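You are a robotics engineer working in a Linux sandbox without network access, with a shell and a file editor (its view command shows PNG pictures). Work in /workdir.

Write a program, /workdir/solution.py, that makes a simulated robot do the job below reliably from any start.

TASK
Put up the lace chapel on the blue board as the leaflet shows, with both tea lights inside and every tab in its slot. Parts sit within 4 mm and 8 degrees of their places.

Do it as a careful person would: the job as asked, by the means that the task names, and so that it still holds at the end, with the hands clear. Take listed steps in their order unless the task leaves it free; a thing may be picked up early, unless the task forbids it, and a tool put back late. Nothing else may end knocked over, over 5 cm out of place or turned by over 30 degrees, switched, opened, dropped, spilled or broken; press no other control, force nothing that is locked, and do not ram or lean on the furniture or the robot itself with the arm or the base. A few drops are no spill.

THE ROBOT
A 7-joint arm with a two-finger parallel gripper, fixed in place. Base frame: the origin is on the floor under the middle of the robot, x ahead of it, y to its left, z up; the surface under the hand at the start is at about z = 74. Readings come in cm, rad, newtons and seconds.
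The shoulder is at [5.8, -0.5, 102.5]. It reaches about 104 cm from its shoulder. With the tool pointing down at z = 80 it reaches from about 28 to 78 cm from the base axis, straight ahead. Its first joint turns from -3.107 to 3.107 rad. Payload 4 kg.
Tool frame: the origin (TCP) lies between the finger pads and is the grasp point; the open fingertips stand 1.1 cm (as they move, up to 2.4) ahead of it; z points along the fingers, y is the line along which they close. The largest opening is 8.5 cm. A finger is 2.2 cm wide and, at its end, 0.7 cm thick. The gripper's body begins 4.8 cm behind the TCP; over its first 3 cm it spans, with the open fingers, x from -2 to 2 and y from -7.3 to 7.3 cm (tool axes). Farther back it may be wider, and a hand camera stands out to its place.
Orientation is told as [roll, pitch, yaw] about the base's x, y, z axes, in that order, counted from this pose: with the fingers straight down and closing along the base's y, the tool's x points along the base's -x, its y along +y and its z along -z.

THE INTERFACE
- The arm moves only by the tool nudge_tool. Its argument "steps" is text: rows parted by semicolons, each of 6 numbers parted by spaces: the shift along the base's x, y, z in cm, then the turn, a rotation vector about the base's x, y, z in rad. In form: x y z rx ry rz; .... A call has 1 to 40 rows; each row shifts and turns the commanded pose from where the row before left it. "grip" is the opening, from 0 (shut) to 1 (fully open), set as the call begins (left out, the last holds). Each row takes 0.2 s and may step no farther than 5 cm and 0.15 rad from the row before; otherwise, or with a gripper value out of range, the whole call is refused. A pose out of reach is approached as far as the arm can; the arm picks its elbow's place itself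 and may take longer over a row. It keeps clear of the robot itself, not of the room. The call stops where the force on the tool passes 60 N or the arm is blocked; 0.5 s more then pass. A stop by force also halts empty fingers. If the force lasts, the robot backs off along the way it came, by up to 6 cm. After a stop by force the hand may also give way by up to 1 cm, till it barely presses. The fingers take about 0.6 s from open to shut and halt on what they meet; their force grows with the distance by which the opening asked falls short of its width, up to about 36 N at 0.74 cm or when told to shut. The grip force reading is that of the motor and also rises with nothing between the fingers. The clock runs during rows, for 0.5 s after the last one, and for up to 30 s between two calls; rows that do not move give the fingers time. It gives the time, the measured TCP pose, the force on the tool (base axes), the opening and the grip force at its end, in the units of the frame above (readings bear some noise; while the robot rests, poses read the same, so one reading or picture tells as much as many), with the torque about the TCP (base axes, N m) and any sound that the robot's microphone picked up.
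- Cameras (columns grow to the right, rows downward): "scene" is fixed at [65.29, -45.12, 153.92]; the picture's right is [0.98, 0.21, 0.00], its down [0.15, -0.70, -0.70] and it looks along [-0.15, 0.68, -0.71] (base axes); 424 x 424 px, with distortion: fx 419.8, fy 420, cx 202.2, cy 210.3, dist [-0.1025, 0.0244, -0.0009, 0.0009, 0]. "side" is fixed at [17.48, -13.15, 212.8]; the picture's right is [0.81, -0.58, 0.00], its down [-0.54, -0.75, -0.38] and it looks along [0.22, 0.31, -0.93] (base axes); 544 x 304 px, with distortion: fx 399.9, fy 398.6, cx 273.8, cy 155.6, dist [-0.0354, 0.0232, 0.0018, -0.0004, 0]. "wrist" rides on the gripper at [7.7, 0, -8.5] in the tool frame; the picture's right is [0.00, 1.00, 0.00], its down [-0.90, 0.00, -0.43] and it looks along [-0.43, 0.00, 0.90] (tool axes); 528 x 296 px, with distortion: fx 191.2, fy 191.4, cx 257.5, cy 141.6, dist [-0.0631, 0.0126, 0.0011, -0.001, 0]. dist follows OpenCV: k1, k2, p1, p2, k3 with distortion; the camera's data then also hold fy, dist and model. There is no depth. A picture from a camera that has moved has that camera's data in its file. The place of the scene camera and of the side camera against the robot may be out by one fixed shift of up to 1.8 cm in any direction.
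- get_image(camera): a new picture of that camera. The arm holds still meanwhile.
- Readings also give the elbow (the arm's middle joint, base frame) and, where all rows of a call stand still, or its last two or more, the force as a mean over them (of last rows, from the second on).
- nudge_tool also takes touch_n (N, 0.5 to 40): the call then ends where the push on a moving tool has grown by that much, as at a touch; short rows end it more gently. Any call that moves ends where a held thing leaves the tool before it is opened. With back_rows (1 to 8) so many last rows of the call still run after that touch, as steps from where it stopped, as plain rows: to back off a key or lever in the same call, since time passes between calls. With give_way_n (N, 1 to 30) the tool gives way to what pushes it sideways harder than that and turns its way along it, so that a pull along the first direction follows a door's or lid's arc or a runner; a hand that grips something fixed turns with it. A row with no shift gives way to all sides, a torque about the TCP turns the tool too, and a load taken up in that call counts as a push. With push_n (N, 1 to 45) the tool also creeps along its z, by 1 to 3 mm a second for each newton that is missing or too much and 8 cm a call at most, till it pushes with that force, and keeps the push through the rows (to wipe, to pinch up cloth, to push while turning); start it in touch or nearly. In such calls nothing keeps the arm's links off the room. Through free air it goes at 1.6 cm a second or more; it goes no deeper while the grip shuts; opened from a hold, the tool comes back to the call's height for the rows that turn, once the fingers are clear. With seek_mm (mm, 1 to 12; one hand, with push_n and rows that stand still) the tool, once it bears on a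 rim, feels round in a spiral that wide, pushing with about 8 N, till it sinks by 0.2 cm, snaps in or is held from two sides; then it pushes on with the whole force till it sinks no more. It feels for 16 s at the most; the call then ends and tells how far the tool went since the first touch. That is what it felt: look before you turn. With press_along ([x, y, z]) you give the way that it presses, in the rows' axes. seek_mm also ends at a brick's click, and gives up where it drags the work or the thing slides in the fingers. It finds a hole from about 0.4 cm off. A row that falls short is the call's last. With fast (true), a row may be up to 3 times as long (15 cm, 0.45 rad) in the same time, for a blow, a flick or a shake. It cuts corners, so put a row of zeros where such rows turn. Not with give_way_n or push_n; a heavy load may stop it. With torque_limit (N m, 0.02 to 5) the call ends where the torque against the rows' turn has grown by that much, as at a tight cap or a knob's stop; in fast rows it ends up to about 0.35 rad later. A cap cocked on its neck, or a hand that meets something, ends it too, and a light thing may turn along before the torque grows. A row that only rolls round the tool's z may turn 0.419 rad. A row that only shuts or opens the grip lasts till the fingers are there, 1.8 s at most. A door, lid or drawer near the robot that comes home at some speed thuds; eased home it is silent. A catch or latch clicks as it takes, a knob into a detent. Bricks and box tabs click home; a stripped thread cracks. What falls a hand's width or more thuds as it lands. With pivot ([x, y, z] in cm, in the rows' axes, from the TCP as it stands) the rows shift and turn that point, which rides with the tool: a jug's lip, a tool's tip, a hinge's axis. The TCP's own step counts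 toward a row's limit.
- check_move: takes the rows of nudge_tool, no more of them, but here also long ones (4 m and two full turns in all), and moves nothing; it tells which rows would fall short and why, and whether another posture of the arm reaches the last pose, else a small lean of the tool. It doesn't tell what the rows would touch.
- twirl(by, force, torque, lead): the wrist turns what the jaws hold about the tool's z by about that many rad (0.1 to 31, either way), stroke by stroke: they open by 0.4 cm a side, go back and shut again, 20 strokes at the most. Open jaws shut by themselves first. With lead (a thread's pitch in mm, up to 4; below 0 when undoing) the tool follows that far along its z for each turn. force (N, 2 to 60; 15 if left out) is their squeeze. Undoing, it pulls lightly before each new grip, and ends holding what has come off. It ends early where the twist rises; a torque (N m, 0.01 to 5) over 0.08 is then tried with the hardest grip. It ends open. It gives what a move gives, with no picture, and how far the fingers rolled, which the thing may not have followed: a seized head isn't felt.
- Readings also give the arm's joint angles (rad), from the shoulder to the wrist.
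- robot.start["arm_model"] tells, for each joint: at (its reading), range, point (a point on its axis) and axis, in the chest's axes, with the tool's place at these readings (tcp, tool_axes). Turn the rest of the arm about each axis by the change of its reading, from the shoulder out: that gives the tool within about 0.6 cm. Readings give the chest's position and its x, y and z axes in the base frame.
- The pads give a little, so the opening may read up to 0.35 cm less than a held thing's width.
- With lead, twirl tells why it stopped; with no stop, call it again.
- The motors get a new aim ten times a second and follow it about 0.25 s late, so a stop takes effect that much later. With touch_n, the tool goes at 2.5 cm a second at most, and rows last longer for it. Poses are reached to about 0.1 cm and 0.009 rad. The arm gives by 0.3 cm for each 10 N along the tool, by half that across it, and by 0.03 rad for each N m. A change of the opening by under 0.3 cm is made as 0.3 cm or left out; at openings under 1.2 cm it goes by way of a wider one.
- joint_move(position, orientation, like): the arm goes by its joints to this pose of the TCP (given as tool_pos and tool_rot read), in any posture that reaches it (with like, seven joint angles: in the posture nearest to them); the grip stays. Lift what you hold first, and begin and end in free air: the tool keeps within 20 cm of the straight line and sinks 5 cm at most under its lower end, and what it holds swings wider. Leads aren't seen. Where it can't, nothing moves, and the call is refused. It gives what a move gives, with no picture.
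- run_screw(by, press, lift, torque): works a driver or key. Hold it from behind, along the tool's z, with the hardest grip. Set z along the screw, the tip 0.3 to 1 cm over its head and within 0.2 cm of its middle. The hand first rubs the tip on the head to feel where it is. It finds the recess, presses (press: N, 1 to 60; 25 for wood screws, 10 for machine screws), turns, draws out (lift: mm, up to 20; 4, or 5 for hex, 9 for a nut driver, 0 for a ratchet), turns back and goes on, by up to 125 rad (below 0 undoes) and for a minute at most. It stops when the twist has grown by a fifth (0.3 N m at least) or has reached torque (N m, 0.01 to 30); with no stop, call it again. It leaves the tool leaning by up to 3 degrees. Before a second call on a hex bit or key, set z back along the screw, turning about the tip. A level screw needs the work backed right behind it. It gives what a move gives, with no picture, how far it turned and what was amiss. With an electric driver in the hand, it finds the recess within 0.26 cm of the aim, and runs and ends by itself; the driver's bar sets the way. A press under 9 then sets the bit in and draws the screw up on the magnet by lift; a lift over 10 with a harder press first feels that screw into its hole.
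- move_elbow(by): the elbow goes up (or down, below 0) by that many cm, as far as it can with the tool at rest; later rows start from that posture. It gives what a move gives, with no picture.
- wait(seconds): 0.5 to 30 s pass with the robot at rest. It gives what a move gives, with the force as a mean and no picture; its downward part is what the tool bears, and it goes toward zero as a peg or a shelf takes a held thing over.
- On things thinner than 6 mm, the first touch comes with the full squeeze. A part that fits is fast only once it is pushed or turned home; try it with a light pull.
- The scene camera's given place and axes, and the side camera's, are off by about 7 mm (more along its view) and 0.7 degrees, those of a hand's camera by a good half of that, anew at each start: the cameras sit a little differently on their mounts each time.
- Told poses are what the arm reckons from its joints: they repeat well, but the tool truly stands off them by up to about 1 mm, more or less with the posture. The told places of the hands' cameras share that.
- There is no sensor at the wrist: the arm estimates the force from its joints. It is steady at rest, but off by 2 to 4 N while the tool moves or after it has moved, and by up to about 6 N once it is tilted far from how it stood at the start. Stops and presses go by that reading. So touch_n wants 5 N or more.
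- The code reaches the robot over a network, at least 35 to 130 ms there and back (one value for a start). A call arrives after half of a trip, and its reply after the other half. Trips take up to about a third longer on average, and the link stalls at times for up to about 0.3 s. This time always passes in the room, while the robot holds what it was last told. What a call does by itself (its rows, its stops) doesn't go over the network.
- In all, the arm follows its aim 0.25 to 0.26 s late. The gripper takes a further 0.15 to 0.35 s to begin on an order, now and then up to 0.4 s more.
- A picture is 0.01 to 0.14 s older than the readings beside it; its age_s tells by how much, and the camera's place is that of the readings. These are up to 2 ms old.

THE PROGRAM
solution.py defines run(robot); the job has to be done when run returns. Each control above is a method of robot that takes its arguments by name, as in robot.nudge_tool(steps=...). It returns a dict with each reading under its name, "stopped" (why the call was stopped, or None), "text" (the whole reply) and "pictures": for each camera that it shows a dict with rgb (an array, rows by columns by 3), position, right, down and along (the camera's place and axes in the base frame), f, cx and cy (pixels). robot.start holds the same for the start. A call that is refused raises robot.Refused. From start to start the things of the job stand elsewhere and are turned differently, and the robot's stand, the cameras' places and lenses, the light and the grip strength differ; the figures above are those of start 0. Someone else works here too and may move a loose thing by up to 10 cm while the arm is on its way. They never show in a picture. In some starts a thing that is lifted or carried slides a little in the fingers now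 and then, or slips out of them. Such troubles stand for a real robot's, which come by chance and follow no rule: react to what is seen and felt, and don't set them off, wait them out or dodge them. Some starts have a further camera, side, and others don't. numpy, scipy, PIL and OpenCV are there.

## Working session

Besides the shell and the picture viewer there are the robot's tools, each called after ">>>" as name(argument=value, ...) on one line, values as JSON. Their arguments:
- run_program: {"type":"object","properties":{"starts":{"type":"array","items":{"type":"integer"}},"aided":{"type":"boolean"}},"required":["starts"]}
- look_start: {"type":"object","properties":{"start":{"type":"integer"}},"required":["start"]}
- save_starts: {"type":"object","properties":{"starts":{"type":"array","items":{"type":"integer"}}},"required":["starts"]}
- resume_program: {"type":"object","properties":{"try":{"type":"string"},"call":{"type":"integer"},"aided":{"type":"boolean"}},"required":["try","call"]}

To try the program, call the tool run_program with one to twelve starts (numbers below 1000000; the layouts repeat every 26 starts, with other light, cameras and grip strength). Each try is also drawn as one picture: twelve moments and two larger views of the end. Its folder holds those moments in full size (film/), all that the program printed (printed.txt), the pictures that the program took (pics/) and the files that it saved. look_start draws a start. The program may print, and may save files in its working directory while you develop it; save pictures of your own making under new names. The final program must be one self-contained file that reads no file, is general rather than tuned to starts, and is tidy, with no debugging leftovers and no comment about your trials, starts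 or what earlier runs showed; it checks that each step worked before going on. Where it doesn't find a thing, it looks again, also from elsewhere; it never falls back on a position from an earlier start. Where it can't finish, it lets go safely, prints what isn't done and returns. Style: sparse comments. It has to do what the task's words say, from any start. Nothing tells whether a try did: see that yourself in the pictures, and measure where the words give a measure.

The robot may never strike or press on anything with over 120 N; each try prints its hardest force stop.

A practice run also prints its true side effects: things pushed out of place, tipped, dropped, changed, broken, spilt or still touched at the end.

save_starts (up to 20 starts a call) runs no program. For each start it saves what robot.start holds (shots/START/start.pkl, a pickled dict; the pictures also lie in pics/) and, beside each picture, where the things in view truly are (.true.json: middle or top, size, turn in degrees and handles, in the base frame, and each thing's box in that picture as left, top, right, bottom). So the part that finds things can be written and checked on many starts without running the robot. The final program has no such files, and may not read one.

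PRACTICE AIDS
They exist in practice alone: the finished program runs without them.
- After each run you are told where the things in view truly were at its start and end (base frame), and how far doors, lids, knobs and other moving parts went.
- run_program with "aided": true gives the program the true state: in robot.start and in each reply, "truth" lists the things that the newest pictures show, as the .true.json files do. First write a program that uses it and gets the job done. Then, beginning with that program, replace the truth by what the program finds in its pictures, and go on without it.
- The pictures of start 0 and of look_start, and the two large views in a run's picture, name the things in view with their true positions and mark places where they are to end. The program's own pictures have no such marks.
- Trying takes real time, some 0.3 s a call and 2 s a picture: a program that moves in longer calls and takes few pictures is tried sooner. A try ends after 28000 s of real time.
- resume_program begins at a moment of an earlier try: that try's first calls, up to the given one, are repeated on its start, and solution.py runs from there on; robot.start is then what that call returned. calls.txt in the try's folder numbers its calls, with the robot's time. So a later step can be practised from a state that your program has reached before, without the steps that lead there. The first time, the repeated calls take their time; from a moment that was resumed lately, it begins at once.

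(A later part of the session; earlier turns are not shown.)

```bash
cd /workdir; cat src/10_model.py
```

```text
"""Puts up the lace chapel in the leaflet's order, guided by the wrist camera and by touch. Lengths are in cm."""
from collections import Counter, namedtuple
from contextlib import suppress
from functools import lru_cache
from itertools import groupby, product
from operator import itemgetter

import cv2
import numpy as np
from numpy.linalg import inv, norm
from scipy import ndimage
from scipy.linalg import eigvalsh
from scipy.optimize import least_squares
from scipy.sparse.csgraph import dijkstra
from scipy.spatial import ConvexHull, KDTree
from scipy.spatial.transform import Rotation

PI = np.pi
X, Y, Z = np.eye(3)
TABLE = 74.0
DECK = 1.8  # height of the board and the racks
TAB = 1.2
THICK = 0.25
PLAY = 0.035  # of a tab in its slot, to each side

# Right half of each panel's outline as (x, z), from the foot of the tab upward.
PANELS = {
    'fence': [(2.15, 0), (2.15, TAB), (2.9, TAB), (2.9, 4.25)],
    'tall wall': [(1.7, 0), (1.7, TAB), (2.5, TAB), (2.5, 13)],
    'long wall': [(4.3, 0), (4.3, TAB), (5.2, TAB), (5.2, 6.6)],
    'gable': [(2.5, 0), (2.5, TAB), (3.3, TAB), (3.3, 7.2), (0.05, 10.45)],
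    'fir': [(1, 0), (1, TAB), (2.3, TAB), (1.27, 4.05), (1.87, 4.05), (0.85, 6.9), (1.35, 6.9), (0.3, 9.2)],
}
HEIGHT = {**{kind: half[-1][1] for kind, half in PANELS.items()}, 'tea light': 3, 'roof': 6.55, 'spire': 9.9}
# Where a panel can be pinched across its edges: the width there, and how far along the panel that is.
PINCHES = {'fence': [(4.3, 0.2), (5.8, 2.6), (5.8, 3.4)], 'fir': [(2, 0.2), (3.74, 4.05), (2.7, 6.9), (4.6, TAB)],
           'tall wall': [(3.4, 0.2)] + [(5, z) for z in (2.5, 4.5, 6.5, 8.2, 10, 11.8)],
           'long wall': [(6.6, x) for x in (0, 1.6, 3.2)], 'gable': [(5, 0.2)] + [(6.6, z) for z in (2.8, 4.7, 6.2)]}
PLATES = {'board': (16, 8.5), 'narrow rack': (14.8, 4), 'wide rack': (12.9, 6)}
# What each plate takes where: kind, x, y, quarter turns.
SEATS = {
    'board': [('tea light', -6.8, 2.8, 0), ('tea light', 3.9, 2.8, 0),
              ('long wall', 3.9, 6.4, 0), ('long wall', 3.9, -0.8, 2), ('gable', -1.6, 2.8, 1), ('gable', 9.4, 2.8, 3),
              ('tall wall', -6.8, 5.6, 0), ('tall wall', -9.6, 2.8, 1), ('tall wall', -6.8, 0, 2),
              ('tall wall', -4, 2.8, 3), ('spire', -6.8, 2.8, 0), ('roof', 3.9, 2.8, 0),
              *[('fence', x, -6.2, 2) for x in (-12, -5.6, 5.6, 12)],
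              ('fir', -13.4, 4.5, 0), ('fir', 13.4, 5.5, 0), ('fir', 13.4, -0.5, 2)],
    'narrow rack': [(kind, 3.8 * (i - 3.5), 0, 1) for i, kind in enumerate(['fence'] * 4 + ['tall wall'] * 4)],
    'wide rack': [(kind, 3.8 * (i - 3), 0, 1) for i, kind in enumerate(['fir'] * 3 + ['long wall'] * 2 + ['gable'] * 2)],
}
SEAT_HEIGHT = {'tea light': DECK, 'roof': 6.45, 'spire': 11.8}
STEPS = [('tea light',), ('long wall', 'gable'), ('tall wall',), ('spire', 'roof'), ('fence',), ('fir',)]


class Trouble(Exception):
    pass


class Dropped(Trouble):
    pass


def shift(v):
    T = np.eye(4)
    T[:3, 3] = v
    return T


def turn(v):
    T = np.eye(4)
    T[:3, :3] = Rotation.from_rotvec(v).as_matrix()
    return T


def flat(x, y, yaw, z=0.0):
    return shift([x, y, z]) @ turn(yaw * Z)


def carry(T, points):
    return np.asarray(points, float) @ T[:3, :3].T + T[:3, 3]


def unit(v):
    return v / (norm(v, axis=-1, keepdims=True) + 1e-12)


def wrap(angle):
    return (angle + PI) % (2 * PI) - PI


def gap(A, B):
    """Shift and rotation vector, in the base's axes, that lead from pose A to pose B."""
    return np.r_[B[:3, 3] - A[:3, 3], Rotation.from_matrix(B[:3, :3] @ A[:3, :3].T).as_rotvec()]


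def moved(T, step):
    T = T.copy()
    T[:3, :3] = Rotation.from_rotvec(step[3:]).as_matrix() @ T[:3, :3]
    T[:3, 3] += step[:3]
    return T


def raised(T, by):
    return shift(by * Z) @ T


def dotted(corners, spacing, closed=True, trim=0.0):
    """Points along a chain of straight edges, and the direction of the edge at each."""
    corners = np.asarray(corners, float)
    points, tangents = [], []
    for a, b in zip(corners, np.roll(corners, -1, 0) if closed else corners[1:]):
        length = norm(b - a) - 2 * trim
        if length > 0:
            count = int(np.ceil(length / spacing)) + 1
            points += [a + unit(b - a) * (trim + s) for s in np.linspace(0, length, count)]
            tangents += [unit(b - a)] * count
    return np.reshape(points, (-1, 3)), np.reshape(tangents, (-1, 3))


def rectangle(x, y, z):
    return np.array([(x, -y, z), (x, y, z), (-x, y, z), (-x, -y, z)], float)


def circle(radius, z, count=16):
    a = np.arange(count) * 2 * PI / count
    return np.c_[radius * np.cos(a), radius * np.sin(a), np.full(count, z)]


def outline(kind):
    half = PANELS[kind]
    return np.array([(x, 0, z) for x, z in half] + [(-x, 0, z) for x, z in half[::-1]], float)


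def on_leaflet(points):
    """From the plane of the sheet, about its middle, to the frame of its stand; it leans back toward +y."""
    return carry(shift([0, 7.2, 15.5]) @ turn(np.radians(61) * X), points)


@lru_cache(None)
def pieces(kind):
    """The convex pieces of a thing."""
    if kind in PANELS:
        return [np.r_[rectangle(x0, THICK / 2, z0), rectangle(x1, THICK / 2, z1)]
                for (x0, z0), (x1, z1) in zip(PANELS[kind], PANELS[kind][1:]) if z1 > z0]
    if kind in PLATES:
        return [np.r_[rectangle(*PLATES[kind], 0), rectangle(*PLATES[kind], DECK)]]
    if kind == 'leaflet':
        return [hull(kind)]
    if kind == 'tea light':
        return [np.r_[circle(1.8, 0), circle(1.8, 1.8)]]
    if kind == 'spire':
        return [np.r_[rectangle(3.68, 3.68, 0.15), rectangle(0.4, 0.4, 6.8)]]
    slopes = [np.array([(6.4, 0, 4.9), (6.4, y, 0.15), (-6.4, y, 0.15), (-6.4, 0, 4.9)]) for y in (-4.79, 4.79)]
    return slopes + [np.array([(5, 0, 4.9), (5, 0, 6.55), (-5, 0, 6.55), (-5, 0, 4.9)])]


@lru_cache(None)
def cloud(kind):
    """Points on a thing's surface, to keep the hand away from."""
    if kind in PANELS:
        rim = dotted(outline(kind), 0.4)[0]
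        return np.concatenate([rim, rim[::2] * [0.66, 1, 1], rim[::2] * [0.33, 1, 1], rim[::2] * [0, 1, 1]])
    if kind in PLATES:
        x, y = PLATES[kind]
        loops = [rectangle(x - d, y - d, DECK) for d in np.arange(0, y, 1.5)] + [rectangle(x, y, 0.6)]
        return np.concatenate([dotted(loop, 1)[0] for loop in loops])
    if kind == 'leaflet':
        loops = [rectangle(20.5, 12.5 * s, 28.5 * (1 - s)) + (14.4 - 3.3 * s) * Y for s in np.linspace(0.01, 1, 20)]
        return np.concatenate([dotted(loop, 1.5)[0] for loop in loops])
    if kind == 'tea light':
        return np.r_[circle(1.8, 0), circle(1.8, 1.8), [3 * Z]]
    if kind == 'roof':
        loops = [rectangle(6.4, 4.9 - z, z) for z in np.arange(0.1, 4.9, 0.6)] + [pieces(kind)[2]]
    else:
        loops = [rectangle(*[max(3.7 - z / 2.1, 0.7)] * 2, z) for z in np.linspace(0, 9.9, 12)]
    return np.concatenate([dotted(loop, 0.6)[0] for loop in loops])


@lru_cache(None)
def middle(kind):
    """About where a part balances."""
    if kind not in PANELS:
        return cloud(kind).mean(0)
    moments = cv2.moments(outline(kind)[:, ::2].astype(np.float32))
    return moments['m01'] / moments['m00'] * Z


@lru_cache(None)
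def hull(kind):
    points = np.concatenate([cloud(kind) + side * THICK / 2 * Y for side in (1, -1)])
    return points[ConvexHull(points).vertices]


class Thing:
    """A part, a plate or a seat; its pose is told against a base, on which it rides, or else against the room."""

    def __init__(self, kind, local, base=None):
        self.kind, self.local, self.base = kind, local, base
        self.astray = False  # touched, and not yet known to stand properly
        self.seats = [Thing(k, flat(x, y, quarters * PI / 2, SEAT_HEIGHT.get(k, DECK - TAB)), self)
                      for k, x, y, quarters in SEATS.get(kind, [])]

    @property
    def pose(self):
        return self.base.pose @ self.local if self.base else self.local

    @property
    def bodies(self):
        return [carry(self.pose, piece) for piece in pieces(self.kind)]

    @property
    def root(self):
        return self.base.root if self.base else self


def outside(body, points):
    """How far points lie outside a convex body; below 0 within it."""
    planes = ConvexHull(body, qhull_options='QJ').equations
    return (points @ planes[:, :-1].T + planes[:, -1]).max(-1)


def clouds(things):
    return np.concatenate([np.zeros((0, 3))] + [carry(thing.pose, cloud(thing.kind)) for thing in things])


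# ---------------------------------------------------------------- the hand and the arm

SHOULDER = np.array([6.0, 0.0, 102.48])
UPPER_ARM, FOREARM, WRIST = 42.08, 31.43, 30.95
DOWN = turn(PI * Y)
CAMERA = np.array([7.63, -0.1, -8.42])
LENS = shift(CAMERA) @ turn(-0.445 * Y) @ turn(PI / 2 * Z)


def tip_length(opening):
    return np.sqrt(5.75 ** 2 - (opening / 2 - 0.56) ** 2) - 3.33


def solid(*levels):
    """Corners of a convex body, from (z, least x, most x, least y, most y) at each of its levels."""
    return np.array([(x, y, z) for z, x0, x1, y0, y1 in levels for x in (x0, x1) for y in (y0, y1)], float)


def finger_solids(opening):
    h, tip = opening / 2, tip_length(opening)
    swing = np.arccos((h - 0.56) / 5.75) - 0.991
    y, z = 3.06 + 3.17 * np.cos(swing), 3.17 * np.sin(swing) - 8.37
    return [solid((tip, -1.1, 1.1, h, h + 0.7), (tip - 1, -1.1, 1.1, h, h + 0.7)),
            solid((tip - 0.6, -1.1, 1.1, h, h + 1.25), (tip - 4.2, -1.1, 1.1, h, h + 1.45)),
            solid((tip - 4, -1.35, 1.35, h, h + 1.5), (tip - 6.2, -1.95, 1.95, 0.7 * h, 0.7 * h + 1.8),
                  (-8.7, -1.95, 1.95, 0, 2)),
            solid((tip - 4.4, -0.7, 0.7, h, h + 2.8), (z + 0.3, -0.7, 0.7, 0, y + 0.75),
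                  (z - 0.8, -0.7, 0.7, 0, y + 0.75))]


def hand_solids(opening):
    """The hand's convex pieces in the tool's frame, with the finger on the +y side only."""
    return finger_solids(opening) + [
        np.r_[circle(3.9, -10.7), circle(4.3, -36)],
        solid((-4.9, -1.5, 1.5, -2.2, 2.2), (-8.8, -2.6, 2.6, -4.4, 4.4), (-10.7, -3, 3, -3.9, 3.9)),
        solid((-8.4, -6.5, 0, -2.8, 2.8), (-12.5, -6.5, 0, -2.8, 2.8)),
        solid((-8.5, 7, 10, -2.2, 2.2), (-13, 3, 10.4, -2.2, 2.2)),
        solid((-14.4, 0, 8.5, -5, 5), (-17.7, 0, 8.5, -5, 5))]


@lru_cache(None)
def hand_field(opening):
    """Distance to the hand on a grid in the tool's frame, for y >= 0."""
    origin, cell = np.array([-10, 0, -36]), 0.2
    free = np.ones((126, 60, 216), bool)
    for body in hand_solids(opening):
        low = np.maximum(0, (body.min(0) - origin) // cell).astype(int)
        high = ((body.max(0) - origin) // cell + 2).astype(int)
        index = np.mgrid[tuple(map(slice, low, high))].reshape(3, -1).T
        free[tuple(index[outside(body, origin + cell * index) < cell / 2].T)] = False
    field = ndimage.distance_transform_edt(free, cell) - ndimage.distance_transform_edt(~free, cell)
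    return np.minimum(field, 4).astype(np.float32), origin, cell


def clearance(poses, opening, points):
    """The hand's distance, up to 4, from the nearest of the points at each pose."""
    field, origin, cell = hand_field(opening)
    poses = np.reshape(poses, (-1, 4, 4)).astype(np.float32)
    local = (points.astype(np.float32) - poses[:, None, :3, 3]) @ poses[:, :3, :3]
    local[..., 1] = abs(local[..., 1])
    index = np.rint((local - origin) / cell).astype(np.int32)
    inside = ((index >= 0) & (index < field.shape)).all(-1)
    distances = np.full(inside.shape, 4, np.float32)
    distances[inside] = field[tuple(index[inside].T)]
    return distances.min(1, initial=4)


def headroom(poses, opening, plates):
    """How far the hand stays off the table and the plates at each pose; only the fingertips may graze them."""
    points = np.concatenate(hand_solids(opening))
    points = np.r_[points, finger_solids(opening)[0] * [0, 1, 1], finger_solids(opening)[0] - 2 * Z]
    points = np.r_[points, points * [1, -1, 1]]
    places = points @ np.swapaxes(poses[:, :3, :3], 1, 2) + poses[:, None, :3, 3]
    room = places[..., 2] - TABLE
    for plate in plates:
        x, y = PLATES[plate.kind]
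        room = np.minimum(room, (abs(carry(inv(plate.pose), places)) - [x + 0.3, y + 0.3, DECK]).max(-1))
    return (room + 0.15 - np.clip(0.15 * (tip_length(opening) - points[:, 2]), 0, 1.2)).min(1, initial=4)


def joints(T):
    """Joint angles with the elbow up, and the distance from shoulder to wrist, for one pose or many."""
    wrist = T[..., :3, 3] - WRIST * T[..., :3, 2] - SHOULDER
    span = np.clip(norm(wrist, axis=-1), 12, UPPER_ARM + FOREARM - 0.01)
    base = np.arctan2(wrist[..., 1], wrist[..., 0])
    elbow = PI - np.arccos((UPPER_ARM ** 2 + FOREARM ** 2 - span ** 2) / (2 * UPPER_ARM * FOREARM))
    lift = (np.arctan2(norm(wrist[..., :2], axis=-1), wrist[..., 2])
            - np.arccos((UPPER_ARM ** 2 + span ** 2 - FOREARM ** 2) / (2 * UPPER_ARM * span)))
    R = Rotation.from_euler('ZY', np.stack([base, lift + elbow], -1)).inv().as_matrix() @ T[..., :3, :3]
    bend = np.where(abs(np.arctan2(R[..., 1, 2], R[..., 0, 2])) < 1.9, 1, -1)
    hand = (np.arctan2(-bend * R[..., 1, 2], bend * R[..., 0, 2]), bend * np.arccos(np.clip(R[..., 2, 2], -1, 1)),
            np.arctan2(bend * R[..., 2, 1], bend * R[..., 2, 0]))
    return np.array([base, lift, elbow, *hand]), norm(wrist, axis=-1)


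def tool_at(q):
    return (shift(SHOULDER) @ turn(q[0] * Z) @ turn(q[1] * Y) @ shift(UPPER_ARM * Z) @ turn(q[2] * Y)
            @ shift(FOREARM * Z) @ turn(-q[3] * Z) @ turn(q[4] * Y) @ turn((PI - q[5]) * Z) @ shift(WRIST * Z))


def strain(T):
    """Above 0 where a pose lies at the edge of what the arm can take."""
    q, span = joints(T)
    return np.max([span - 72.3, 25.5 - span, 20 * (abs(q[4]) - 1.95), np.minimum(span - 66, 10 * (abs(q[5]) - 2.85))], 0)


def awkwardness(T):
    """A mild cost for a wrist that is far turned, straight or bent backward."""
    q = joints(T)[0]
    return 0.15 * q[5] ** 2 + np.clip(10 * (0.3 - q[4]), 0, 2)


def column(T, top):
    """Poses from T up to a height, drawn back along the fingers' plane where they would be out of reach."""
    inward = unit((SHOULDER - T[:3, 3] + WRIST * T[:3, 2]) * [1, 1, 0])
    back = unit(np.cross(T[:3, 1], Z))
    back = back * np.sign(back @ inward) if abs(back @ inward) > 0.45 else inward
    path = [T]
    for z in np.linspace(T[2, 3], top, max(0, int(np.ceil((top - T[2, 3]) / 2))) + 1)[1:]:
        options = np.array([shift(back * d + (z - path[-1][2, 3]) * Z) @ path[-1] for d in np.arange(0, 5, 0.25)])
        path.append(options[np.maximum(strain(options), 0).argmin()])
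    return path


def swing(A, B, wrist):
    """Poses between two others, evenly spaced in the joints; `wrist` holds the last three joints' readings at the first."""
    start, end = joints(A)[0], joints(B)[0]
    start[3:] = wrist + min(wrap(start[3:] - wrist), wrap(start[3:] * [1, -1, 1] + [PI, 0, PI] - wrist), key=norm)
    count = int(max(norm(gap(A, B)[:3]) / 3, abs(end - start).max() / 0.11)) + 2
    return [tool_at(q) for q in np.linspace(start, end, count)[1:-1]]
```

```bash
cd /workdir; cat src/20_vision.py src/25_fallen.py
```

```text
# ---------------------------------------------------------------- seeing

def ramp(value, low, high):
    return np.clip((value - low) / (high - low), 0, 1)


def balanced(rgb):
    """The picture, scaled so that the commonest grey reads 1."""
    pixels = cv2.blur(rgb, (5, 5))[::3, ::3].reshape(-1, 3)
    pixels = pixels[pixels.mean(1) >= min(55, pixels.mean())]
    tints, tint, level = pixels / (pixels.mean(1, keepdims=True) + 1e-3), np.ones(3), pixels.mean() + 1
    for radius in (0.14, 0.1, 0.07, 0.05):
        near = norm(tints - tint, axis=1) < radius
        if near.sum() > 200:
            tint, level = np.median(tints[near], 0), np.median(pixels[near].mean(1))
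    return (rgb / tint / level).astype(np.float32)


class View:
    def __init__(self, picture, opening, mount):
        self.lens = picture
        self.told = shift(picture['position'])
        axes = np.array([picture['right'], picture['down'], picture['along']], float).T
        self.told[:3, :3] = Rotation.from_matrix(axes).as_matrix()
        self.pose = self.told @ mount
        r, g, b = np.moveaxis(balanced(np.asarray(picture['rgb'], np.float32)), -1, 0)
        total = r + g + b + 0.1
        light, warm, rosy = total / 3, (r - b) / total, (r - g) / total
        yellow = ramp(warm, 0.07, 0.11) * ramp(rosy, 0.01, 0.03) * ramp(rosy, 0.2, 0.15)
        plain = ramp(abs(rosy), 0.05, 0.035) * ramp(warm, -0.06, -0.04)
        self.layers = {
            'r': r, 'g': g, 'b': b, 'light': light,
            'blue': ramp(warm, -0.05, -0.09), 'red': ramp(rosy - 2 * abs(g - b) / total, 0.04, 0.25),
            'green': ramp(rosy, -0.06, -0.12) * ramp((g - b) / total, 0.04, 0.1),
            'yellow': yellow, 'gold': yellow * ramp(warm, 0.21, 0.27),
            'pale': plain * ramp(warm, 0.13, 0.1) * ramp(light, 1.15, 1.55),
            'grey': plain * ramp(warm, 0.06, 0.03) * ramp(light, 1.45, 1.2) * ramp(light, 0.35, 0.5)}
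        self.layers['red'] = cv2.morphologyEx(self.layers['red'], cv2.MORPH_CLOSE, np.ones((5, 5), np.uint8))
        tool = self.told @ inv(LENS)
        fingers = [carry(tool, body * [1, side, 1]) for body in finger_solids(opening) for side in (1, -1)]
        self.hidden = self.fingers = cv2.dilate(self.draw(fingers), np.ones((9, 9), np.uint8)) > 0
        self.decks = self.draw([])

    def hide(self, bodies):
        self.hidden = self.fingers | (cv2.dilate(self.draw(bodies), np.ones((3, 3), np.uint8)) > 0)

    def sunk(self, points):
        """Which of the points lie behind one of the decks that have been marked in this view."""
        return (points[..., 2] < TABLE + DECK - 0.1) & (self.read(self.decks, points) > 0.5)

    def project(self, points):
        local = (points - self.pose[:3, 3]) @ self.pose[:3, :3]
        x, y = np.moveaxis(np.clip(local[..., :2] / np.maximum(local[..., 2:], 1e-3), -3, 3), -1, 0)
        lens = self.lens
        k1, k2, p1, p2, k3 = lens.get('dist', [0] * 5)
        rr = np.minimum(x * x + y * y, 4)
        gain = 1 + rr * (k1 + rr * (k2 + rr * k3))
        return np.stack([(x * gain + 2 * p1 * x * y + p2 * (rr + 2 * x * x)) * lens['f'] + lens['cx'],
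                         (y * gain + p1 * (rr + 2 * y * y) + 2 * p2 * x * y) * lens.get('fy', lens['f']) + lens['cy']], -1)

    def draw(self, bodies):
        mask = np.zeros(self.layers['light'].shape, np.uint8)
        for body in bodies:
            cv2.fillConvexPoly(mask, cv2.convexHull(np.rint(self.project(body) * 8).astype(np.int32)), 1, shift=3)
        return mask

    def read(self, layer, points):
        """A layer's values where these points show; nan outside the picture and behind the fingers."""
        uv = self.project(points)
        image = np.where(self.hidden, np.nan, self.layers[layer]) if isinstance(layer, str) else layer.astype(float)
        return ndimage.map_coordinates(image, [uv[..., 1], uv[..., 0]], order=1, cval=np.nan)


@lru_cache(None)
def template(kind):
    """Groups of (layer, weight, points) that tell how a thing looks."""
    if kind in PLATES:
        x, y = PLATES[kind]
        colour = 'blue' if kind == 'board' else 'yellow'
        ring = [dotted(rectangle(x + d, y + d, DECK), 2.5)[0] for d in (-0.6, -2.5, 1.2)]
        groups = [(colour, 0.7, ring[0]), (colour, 0.3, ring[1]), (colour, -0.7, ring[2])]
        for name, layer, z in (('fence', 'gold', 3.2), ('fir', 'green', 4.5)):
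            spots = [(sx, d, z) for k, sx, _, _ in SEATS[kind] if k == name and kind != 'board' for d in (-0.7, 0.7)]
            if spots:
                groups += [(layer, 0.3, np.array(spots)), (layer, -0.3, np.array(spots) * [-1, 1, 1])]
        return groups
    if kind == 'leaflet':
        def frame(x, y):
            return on_leaflet(np.array([(a * x, b * y, 0) for a, b in product(np.linspace(-1, 1, 9), repeat=2)
                                        if max(abs(a), abs(b)) == 1]))
        return [('pale', 1, frame(19.8, 14.2)), ('pale', -0.7, frame(22, 16.4))]
    if kind == 'tea light':
        return [('pale', 0.7, circle(1.25, 1.8, 8)), ('pale', -0.7, circle(2.9, 1.8, 12)),
                ('grey', 0.3, circle(3.2, 1.8, 12))]
    if kind == 'roof':
        inner = np.r_[dotted(rectangle(5.9, 4.3, 0.6), 3)[0], dotted(rectangle(5.9, 0.9, 4), 4)[0]]
        outer = np.r_[dotted(rectangle(7.3, 5.6, 0.6), 3)[0], rectangle(7.3, 3, 4)]
    else:
        inner = np.r_[dotted(rectangle(2.9, 2.9, 0.6), 2)[0], rectangle(1.2, 1.2, 4)]
        outer = np.r_[dotted(rectangle(4.2, 4.2, 0.6), 2)[0], dotted(rectangle(3.3, 3.3, 4), 3.3)[0]]
    return [('red', 1, inner), ('red', -0.8, outer)]


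def search(views, groups, centre, span, cell, yaws, z=TABLE):
    """Matches a template all over a square; gives the best score, its yaw and the place of every cell."""
    pad = int(max(norm(points[:, :2], axis=1).max() for _, _, points in groups) / cell) + 2
    n = int(span / cell)
    grid = np.stack(np.meshgrid(*[np.arange(-n - pad, n + pad + 1) * cell] * 2, [0.0], indexing='ij'), -1)[:, :, 0]
    grid = grid + [centre[0], centre[1], z]

    @lru_cache(None)
    def plane(layer, height):
        values = np.array([view.read(layer, grid + height * Z) for view in views])
        mean = (np.nansum(values, 0) + 0.003) / (np.isfinite(values).sum(0) + 0.01)
        return mean.astype(np.float32)

    scores = np.zeros((len(yaws), 2 * n + 1, 2 * n + 1), np.float32)
    for score, yaw in zip(scores, yaws):
        for layer, weight, points in groups:
            cells = np.rint(carry(turn(yaw * Z), points)[:, :2] / cell).astype(int) + pad
            score += weight / len(points) * sum(plane(layer, round(height, 1))[i:i + 2 * n + 1, j:j + 2 * n + 1]
                                                for (i, j), height in zip(cells, points[:, 2]))
    return scores.max(0), np.asarray(yaws)[scores.argmax(0)], grid[pad:-pad, pad:-pad]


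def detect(views, kind, centre, span, count=1, z=TABLE):
    """The best few (score, pose) of a kind of thing in a square."""
    period = {'tea light': 0.01, 'spire': PI / 2, 'roof': PI, 'board': PI}.get(kind, 2 * PI)
    cell = 0.5 if kind in ('tea light', 'spire') else 1
    scores, yaws, grid = search(views, template(kind), centre, span, cell, np.arange(0, period, 0.07), z)
    found = []
    for _ in range(count):
        best = np.unravel_index(scores.argmax(), scores.shape)
        scores[norm(grid - grid[best], axis=-1) < (30 if kind == 'leaflet' else 3)] = -1
        fine, yaw, place = search(views, template(kind), grid[best], 1.5, cell / 3,
                                  yaws[best] + np.linspace(-0.06, 0.06, 7), z)
        best = np.unravel_index(fine.argmax(), fine.shape)
        found.append((float(fine[best]), flat(*place[best][:2], yaw[best], z)))
    return sorted(found, key=lambda item: -item[0])


class Marks:
    """Points of a thing's edges, and the rays along which one view saw them."""

    def __init__(self, view, points, tangents, seen, visible, good, weight=1.0):
        good = good & visible
        self.view, self.points, self.tangents, self.expected = view, points[good], tangents[good], tangents[visible]
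        self.rays = unit(carry(inv(view.pose), seen[good]))
        self.weights = np.full(good.sum(), weight)

    def misfit(self, T, camera=None):
        camera = inv(T) @ (self.view.pose if camera is None else camera)
        normals = unit(np.cross(self.rays @ camera[:3, :3].T, self.tangents))
        return ((self.points - camera[:3, 3]) * normals).sum(1)


def profiles(view, layer, points, tangents, across, offsets, length=0.3):
    grid = (points[:, None, None] + across[:, None, None] * offsets[:, None, None]
            + tangents[:, None, None] * np.linspace(-length, length, 5)[:, None])
    return view.read(layer, grid).mean(-1)


def edge_marks(view, T, points, tangents, across, reach, layer, gate, weight=1.0):
    """Finds where a layer falls most steeply on the way out across each edge point."""
    spots, along, across = carry(T, points), tangents @ T[:3, :3].T, across @ T[:3, :3].T
    offsets = np.arange(-reach - 0.3, reach + 0.31, 0.04)
    values = profiles(view, layer, spots, along, across, offsets, 0.2)
    whole = np.isfinite(values).all(1)
    values = np.nan_to_num(values)
    fall = -ndimage.gaussian_filter1d(values, 1.5, order=1, mode='nearest')
    rows, k = np.arange(len(points)), fall[:, 7:-7].argmax(1) + 7
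    before, peak, after = fall[rows, k - 1], fall[rows, k], fall[rows, k + 1]
    offset = offsets[k] + 0.02 * np.clip((after - before) / (2 * peak - before - after + 1e-9), -1, 1)
    seen = spots + across * offset[:, None]
    good = ((peak >= np.maximum(before, after)) & (values[rows, k + 6] < 0.85 * values[rows, k - 6])
            & (view.read(view.layers[gate], seen - 0.35 * across) > 0.5))
    return Marks(view, points, tangents, seen, whole, good, weight)


def slot_marks(view, T, seats, reach, layer='b', gate='blue'):
    """Finds the middle lines of a plate's empty slots."""
    lines = [dotted(carry(seat.local, [(side * PANELS[seat.kind][0][0], 0, TAB) for side in (-1, 1)]), 0.6, False, 0.5)
             for seat in seats]
    points, tangents = map(np.concatenate, zip(*lines))
    spots, along = carry(T, points), tangents @ T[:3, :3].T
    across = np.cross(along, Z)
    offsets = np.linspace(-reach - 0.3, reach + 0.3, 45)
    values = profiles(view, layer, spots, along, across, offsets)
    dark = np.nan_to_num(1 - values / (np.linspace(values[:, :3].mean(1), values[:, -3:].mean(1), 45).T + 1e-6))
    depth = dark.max(1)
    weights = np.clip(dark - 0.3 * depth[:, None], 1e-9, None)
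    seen = spots + across * (weights @ offsets / weights.sum(1))[:, None]
    sides = profiles(view, gate, spots, along, across, offsets[[0, -1]])
    return Marks(view, points, tangents, seen, np.isfinite(values).all(1), (depth > 0.25) & (sides > 0.5).all(1))


def slot_end_marks(view, T, seats, reach, layer, gate):
    points = np.array([carry(seat.local, (side * (PANELS[seat.kind][0][0] + PLAY), 0, TAB))
                       for seat in seats for side in (-1, 1)])
    inward = np.array([-side * seat.local[:3, 0] for seat in seats for side in (-1, 1)])
    return edge_marks(view, T, points, np.cross(Z, inward), inward, reach, layer, gate)


def silhouette(view, T, kind):
    """Points of a part's silhouette, with the direction along it and the way out at each."""
    bodies = pieces(kind)
    hulls = [body[cv2.convexHull(view.project(carry(T, body)).astype(np.float32), returnPoints=False)[:, 0]]
             for body in bodies]
    points, tangents = map(np.concatenate, zip(*[dotted(corners, 0.6, trim=0.3) for corners in hulls]))
    across = unit(np.cross(tangents, points - (inv(T) @ view.pose)[:3, 3]))
    rim = view.read(view.draw([carry(T, body) for body in bodies]), carry(T, points + 0.3 * across)) < 0.5
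    return points[rim], tangents[rim], across[rim]


def find_marks(view, kind, T, reach, slots=()):
    if kind in ('roof', 'spire'):
        return [edge_marks(view, T, *silhouette(view, T, kind), reach, 'red', 'red')]
    if kind in PANELS or kind == 'tea light' and T[2, 2] < 0.98:
        return [rim_marks(view, T, kind, reach)]
    if kind == 'tea light':
        outward = circle(1, 0, 32)
        return [edge_marks(view, T, circle(1.8, 1.8, 32), np.cross(Z, outward), outward, reach, 'r', 'light')]
    points, tangents = dotted(rectangle(*PLATES[kind], DECK), 0.7, trim=0.6)
    colours = ('b', 'blue') if kind == 'board' else ('r', 'yellow')
    marks = [edge_marks(view, T, points, tangents, np.cross(tangents, Z), reach, *colours, 0.3)]
    return marks + [find(view, T, slots, min(reach, 0.6), *colours) for find in (slot_marks, slot_end_marks) if slots]


def spread(tangents):
    return tangents[:, :2].T @ tangents[:, :2]


Fit = namedtuple('Fit', 'pose count support share')
LEVEL, ANY = (0, 1, 5), range(6)  # the ways in which a pose may change


def refine(views, kind, T, slots=(), focus=None, reaches=(0.9, 0.5, 0.25), prior=0.01, free=LEVEL):
    """Fits a thing's pose to its edges. Tells how many edge points agree, how many of them
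    in the least sure direction, and what share that is of those in sight."""
    free = np.eye(6)[[i for i in free if (kind, i) != ('tea light', 5)]]
    x, stiffness = np.zeros(len(free)), prior * np.diag(free @ np.repeat([1, 150 if kind in PLATES else 5], 3))

    def pose(x):
        return T @ moved(np.eye(4), x @ free)

    def misfit(x):
        U = pose(x)
        return np.concatenate([m.misfit(U) for m in marks])

    for reach in reaches:
        marks = [m for view in views for m in find_marks(view, kind, pose(x), reach, slots)]
        weights = np.concatenate([m.weights if focus is None else m.weights / (1 + norm(m.points - focus, axis=1) / 6)
                                  for m in marks])
        for scale in np.geomspace(reach, reach / 4, 5):
            error = misfit(x)
            trust = weights / np.sqrt(1 + (error / scale) ** 4)
            slope = np.array([(misfit(x + 1e-4 * e) - error) / 1e-4 * trust for e in np.eye(len(x))])
            x -= np.linalg.solve(slope @ slope.T + stiffness, slope @ (error * trust) + stiffness @ x)
    agree = np.concatenate([m.tangents for m in marks])[abs(misfit(x)) < 0.6 * reach]
    expected = spread(np.concatenate([m.expected for m in marks]))
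    share = eigvalsh(spread(agree) + np.eye(2), expected + np.eye(2))[0]
    return Fit(pose(x), len(agree), eigvalsh(spread(agree))[0], share)


def calibrate(views, T, slots):
    """Fits the camera's error on its mount, and the board's pose, to views of the board's slots.
    Also tells what share of the slots' points agree with the result."""
    x = np.zeros(9)

    def mount(x):
        return shift(x[3:6]) @ turn(x[6:])

    for reaches in ((1.5, 0.9, 0.5, 0.25), (0.5, 0.25), (0.25,)):
        marks = []
        for view in views:
            view.pose = view.told @ mount(x)
            seen = refine([view], 'board', T @ flat(*x[:3]), slots, reaches=reaches, free=(0, 1, 2, 5)).pose
            marks += find_marks(view, 'board', seen, 0.25, slots)[1:]
        fit = least_squares(lambda x: np.concatenate([m.misfit(T @ flat(*x[:3]), m.view.told @ mount(x)) for m in marks]
                                                     + [x[3:6] / 20, x[6:] * 2]), x, loss='soft_l1', f_scale=0.03)
        x = fit.x
    return (abs(fit.fun) < 0.05).sum() / (50 + sum(len(m.expected) for m in marks)), mount(x), T @ flat(*x[:3])


# ---------------------------------------------------------------- finding a part in any attitude

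COLOUR = {'fence': 'gold', 'fir': 'green', 'roof': 'red', 'spire': 'red'}


def grown(mask, size=3):
    return cv2.dilate(mask, np.ones((size, size), np.uint8))


def open_slots(things):
    taken = [thing.base for thing in things]
    return [seat.bodies[0] for plate in things for seat in plate.seats if seat.kind in PANELS and seat not in taken]


def evidence(view, kind, things):
    """1 where a pixel looks like a part of this kind that is not among the things, -1 where it is bare, else 0."""
    def cover(chosen):
        return grown(view.draw([body for thing in things if chosen(thing.kind) for body in thing.bodies]))

    colour, sure = COLOUR.get(kind), ~view.fingers & (grown(view.draw([slot[4:] for slot in open_slots(things)])) == 0)
    covered = cover(lambda other: other not in PLATES)
    if colour:
        shown, explained = view.layers[colour], cover(lambda other: COLOUR.get(other) == colour or other == 'leaflet')
        if kind == 'fence':
            shown = np.where(grown((shown > 0.5).astype(np.uint8), 9) > cover(bool), view.layers['yellow'], shown)
    else:
        light = cv2.GaussianBlur(view.layers['light'], (0, 0), 0.7)
        warm = cv2.GaussianBlur(view.layers['r'] - view.layers['b'], (0, 0), 0.7) / (3 * light + 0.1)
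        if kind == 'tea light':
            tint, sign = ramp(warm, 0.17, 0.14), ramp(warm, 0.025, 0.05)
        else:
            rough = cv2.GaussianBlur(abs(light - cv2.medianBlur(light, 5)), (0, 0), 1.3) / np.sqrt(light + 0.1)
            tint = ramp(warm, 0.14, 0.1) * ramp(light, 0.45, 0.65)
            sign = 1 - grown(ramp(rough / (np.median(rough[sure]) + 1e-4), 3, 1.8))
        decks = 1 - grown(1 - view.decks)
        shown = tint * ramp(warm, -0.09, -0.05) * np.maximum.reduce([sign, ramp(light, 1.4, 1.7), decks])
        sure, explained = sure & (cover(lambda other: other in PLATES) == decks), covered
    shown = cv2.morphologyEx(shown.astype(np.float32), cv2.MORPH_CLOSE, np.ones([9 if kind == 'fence' else 5] * 2))
    return cv2.GaussianBlur(sure * (shown * (1 - explained) - (1 - shown) * (1 - covered)), (0, 0), 0.6)


def rim_marks(view, T, kind, reach):
    """Finds the outermost change of colour across each point of a silhouette where the evidence for the part ends."""
    points, tangents, across = silhouette(view, T, kind)
    spots, along, across = carry(T, points), tangents @ T[:3, :3].T, across @ T[:3, :3].T
    offsets = np.arange(-reach - 0.28, reach + 0.29, 0.04)
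    *colours, found = [np.nan_to_num(profiles(view, view.layers[layer], spots, along, across, offsets, 0.25))
                       for layer in ('r', 'g', 'b', 'found')]
    change = norm(ndimage.gaussian_filter1d(colours, 1.2, order=1, mode='nearest'), axis=0)
    peaks = (change * (change == ndimage.maximum_filter1d(change, 5)))[:, 7:-7]
    peaks *= (np.maximum(found[:, :-14], found[:, 4:-10]) > 0.1) & (found[:, 14:] < -0.3)
    peaks = peaks > 0.004 + 0.5 * peaks.max(1, keepdims=True)
    seen = spots + across * offsets[-8 - peaks[:, ::-1].argmax(1), None]
    visible = (abs(found[:, len(offsets) // 2 + 7]) > 0.3) & ~view.sunk(spots)
    return Marks(view, points, tangents, seen, visible, peaks.any(1))


def overlap(views, kind, T):
    """How well a part's silhouettes coincide with the evidence near them, from 0 to 1."""
    common, either = 0, 300
    for view in views:
        bodies = Thing(kind, T).bodies
        for body in bodies:
            body[view.sunk(body), 2] = TABLE + DECK
        inside, found = view.draw(bodies), view.layers['found']
        common += found[inside > 0].clip(0).sum()
        either += found[grown(inside, 25) > 0].clip(0).sum() - found[inside > 0].clip(None, 0).sum()
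    return common / either


class Volume:
    """The views' evidence for a part, gathered on a grid of cells round a point."""

    def __init__(self, views, kind, things, centre, span):
        self.cell = max(0.25, span / 100)
        self.origin, self.middle = np.r_[centre[:2] - span, TABLE - 1], middle(kind)
        self.points = 0.94 * (cloud(kind) - self.middle)
        shape = (np.array([2 * span, 2 * span, 24]) / self.cell).astype(int)
        grid = self.origin + self.cell * np.moveaxis(np.indices(shape), 0, -1)
        self.values = sum(np.nan_to_num(view.read(view.layers['found'], grid)) * ~view.sunk(grid)
                          for view in views) / len(views)
        self.values[(grid[..., 2] < TABLE - 0.2) | (norm(grid[..., :2], axis=-1) < 22)] = -2
        lonely = KDTree(clouds(things)[:, :2]).query(grid[:, :, :1, :2])[0]
        self.values[(lonely > 12) & (grid[..., 2] > TABLE + 11) | (lonely > 35)] = -2

        def fill(body, margin, value):
            box = tuple(map(slice, self.index(body.min(0) - 1), self.index(body.max(0) + 1)))
            self.values[box][outside(body, grid[box]) < margin] = value

        for thing in things:
            for body in thing.bodies:
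                fill(body, *((-0.2, -2) if thing.kind in PLATES else (0.02, -0.3)))
        for slot in open_slots(things):
            fill(slot, 0.25, 0.1)

    def index(self, points):
        return np.clip(np.rint((points - self.origin) / self.cell).astype(int), 0, np.array(self.values.shape) - 1)

    def score(self, turns, middles, stride=1):
        index = self.index(self.points[::stride] @ np.swapaxes(turns, -1, -2) + middles[..., None, :])
        return self.values[index[..., 0], index[..., 1], index[..., 2]].mean(-1)

    def guesses(self, level=None):
        """Poses that suit the evidence, from random ones that are improved step by step; flat ones if at a level."""
        random = np.random.default_rng(0)
        odds = np.maximum(ndimage.uniform_filter(np.maximum(self.values, 0) ** 3, 9), 1e-12).ravel()
        cells = np.unravel_index(random.choice(len(odds), 40000, p=odds / odds.sum()), self.values.shape)
        middles, turns = self.origin + self.cell * np.transpose(cells), Rotation.random(40000, random).as_matrix()
        stride, free = len(self.points) // 50 + 1, np.isin(ANY, LEVEL if level else ANY)
        if level:
            middles[:, 2] = level + THICK / 2
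            turns = Rotation.from_rotvec(random.uniform(-PI, PI, (40000, 1)) * Z).as_matrix() @ turn(PI / 2 * X)[:3, :3]
        for keep, rounds, size in ((3000, 30, 0.7), (600, 100, 0.4), (150, 200, 0.2)):
            scores = self.score(turns, middles, stride)
            best = np.argsort(-scores)[:keep]
            turns, middles, stride = turns[best], middles[best], stride if keep > 150 else 1
            scores = self.score(turns, middles, stride)
            for _ in range(rounds):
                step = size * free * random.normal(size=(keep, 6)) * random.random((keep, 6)) ** 2
                tried = Rotation.from_rotvec(step[:, 3:] * 0.6).as_matrix() @ turns, middles + 2 * step[:, :3]
                new = self.score(*tried, stride)
                up = new > scores
                turns[up], middles[up], scores[up] = tried[0][up], tried[1][up], new[up]
        return [shift(spot) @ turn(Rotation.from_matrix(R).as_rotvec()) @ shift(-self.middle)
                for spot, R in zip(middles, turns)]


def apart(kind, A, B):
    """How far a part's corners lie apart in two poses, whichever way round it is."""
    return min(norm(carry(A, hull(kind)) - carry(T, hull(kind)), axis=1).max() for T in B @ symmetries(kind))


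def oddness(kind, T, things):
    """Above 0 for a pose in which a part would float or be sunk into a plate."""
    points = carry(T, cloud(kind))
    sunk = np.zeros(len(points), bool)
    for plate in [thing for thing in things if thing.kind in PLATES]:
        sunk |= (abs(carry(inv(plate.pose), points)) < np.r_[PLATES[plate.kind], DECK] - 0.4).all(1)
        for seat in [seat for seat in plate.seats if seat.kind in PANELS]:
            sunk &= (abs(carry(inv(seat.pose), points))[:, :2] > [PANELS[seat.kind][0][0] + 0.35, 0.5]).any(1)
    support = min(points[:, 2].min() - TABLE, KDTree(clouds(things)).query(points)[0].min())
    return min(0.5, 0.05 * sunk.sum()) + 0.5 * (support > 1.5)


def find_fallen(views, kind, things, centre, span=18, hints=()):
    """A score, over 1 for a clear sighting, and the likeliest pose of a part that is not among the things."""
    for view in views:
        view.decks = view.draw([thing.bodies[0][4:] for thing in things if thing.kind in PLATES])
        view.hide([body for thing in things if thing.kind in ('roof', 'spire', 'leaflet') for body in thing.bodies])
        view.layers['found'] = evidence(view, kind, things)
    volume, pivot = Volume(views, kind, things, centre, span), shift(np.concatenate(pieces(kind)).max(0) * Z / 2)

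    def fitted(T):
        T, count, _, share = refine(views, kind, T, reaches=(0.8, 0.5, 0.3, 0.2, 0.15), prior=0.3, free=ANY)
        score = share * min(1, count / 80) + overlap(views, kind, T) - oddness(kind, T, things)
        if kind == 'tea light':
            score += np.mean([np.nan_to_num(view.read('yellow', carry(T, [2.4 * Z]))) for view in views]) - 0.5
        trace('   fit %.2f' % score, count, round(share, 2), T[:3, 3].round(1), T[:3, 2].round(2))
        return score, T

    def best(poses, count):
        guesses = []
        for T in sorted(poses, key=lambda T: oddness(kind, T, things) - overlap(views, kind, T)):
            if len(guesses) < count and all(apart(kind, T, other) > 0.8 for other in guesses):
                guesses.append(T)
        first = max(map(fitted, guesses), key=itemgetter(0))
        turned = [first[1] @ pivot @ turn(quarters * PI / 2 * Y) @ inv(pivot) for quarters in range(4)]
        return max([first, *map(fitted, turned)], key=itemgetter(0))

    found = [best([*volume.guesses(), *hints], 6)]
    if kind in PANELS:
        found.append(best(volume.guesses(TABLE) + volume.guesses(TABLE + DECK), 3))
    return max(found, key=itemgetter(0))


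def grounded(kind, T):
    """A measured pose, set right where the part nearly lies on the table or on a deck."""
    if kind in PANELS and abs(T[2, 1]) > 0.999:
        pivot = shift(carry(T, middle(kind)))
        T = pivot @ turn(np.cross(T[:3, 1], Z) * np.sign(T[2, 1])) @ inv(pivot) @ T
    if kind == 'tea light' and abs(T[2, 2]) < 0.98:
        T = T @ turn(np.arctan2(T[2, 1], T[2, 0]) * Z)
    lowest = np.concatenate(Thing(kind, T).bodies)[:, 2].min()
    return next((raised(T, z - lowest) for z in (TABLE, TABLE + DECK) if abs(z - lowest) < 0.25), T)
```

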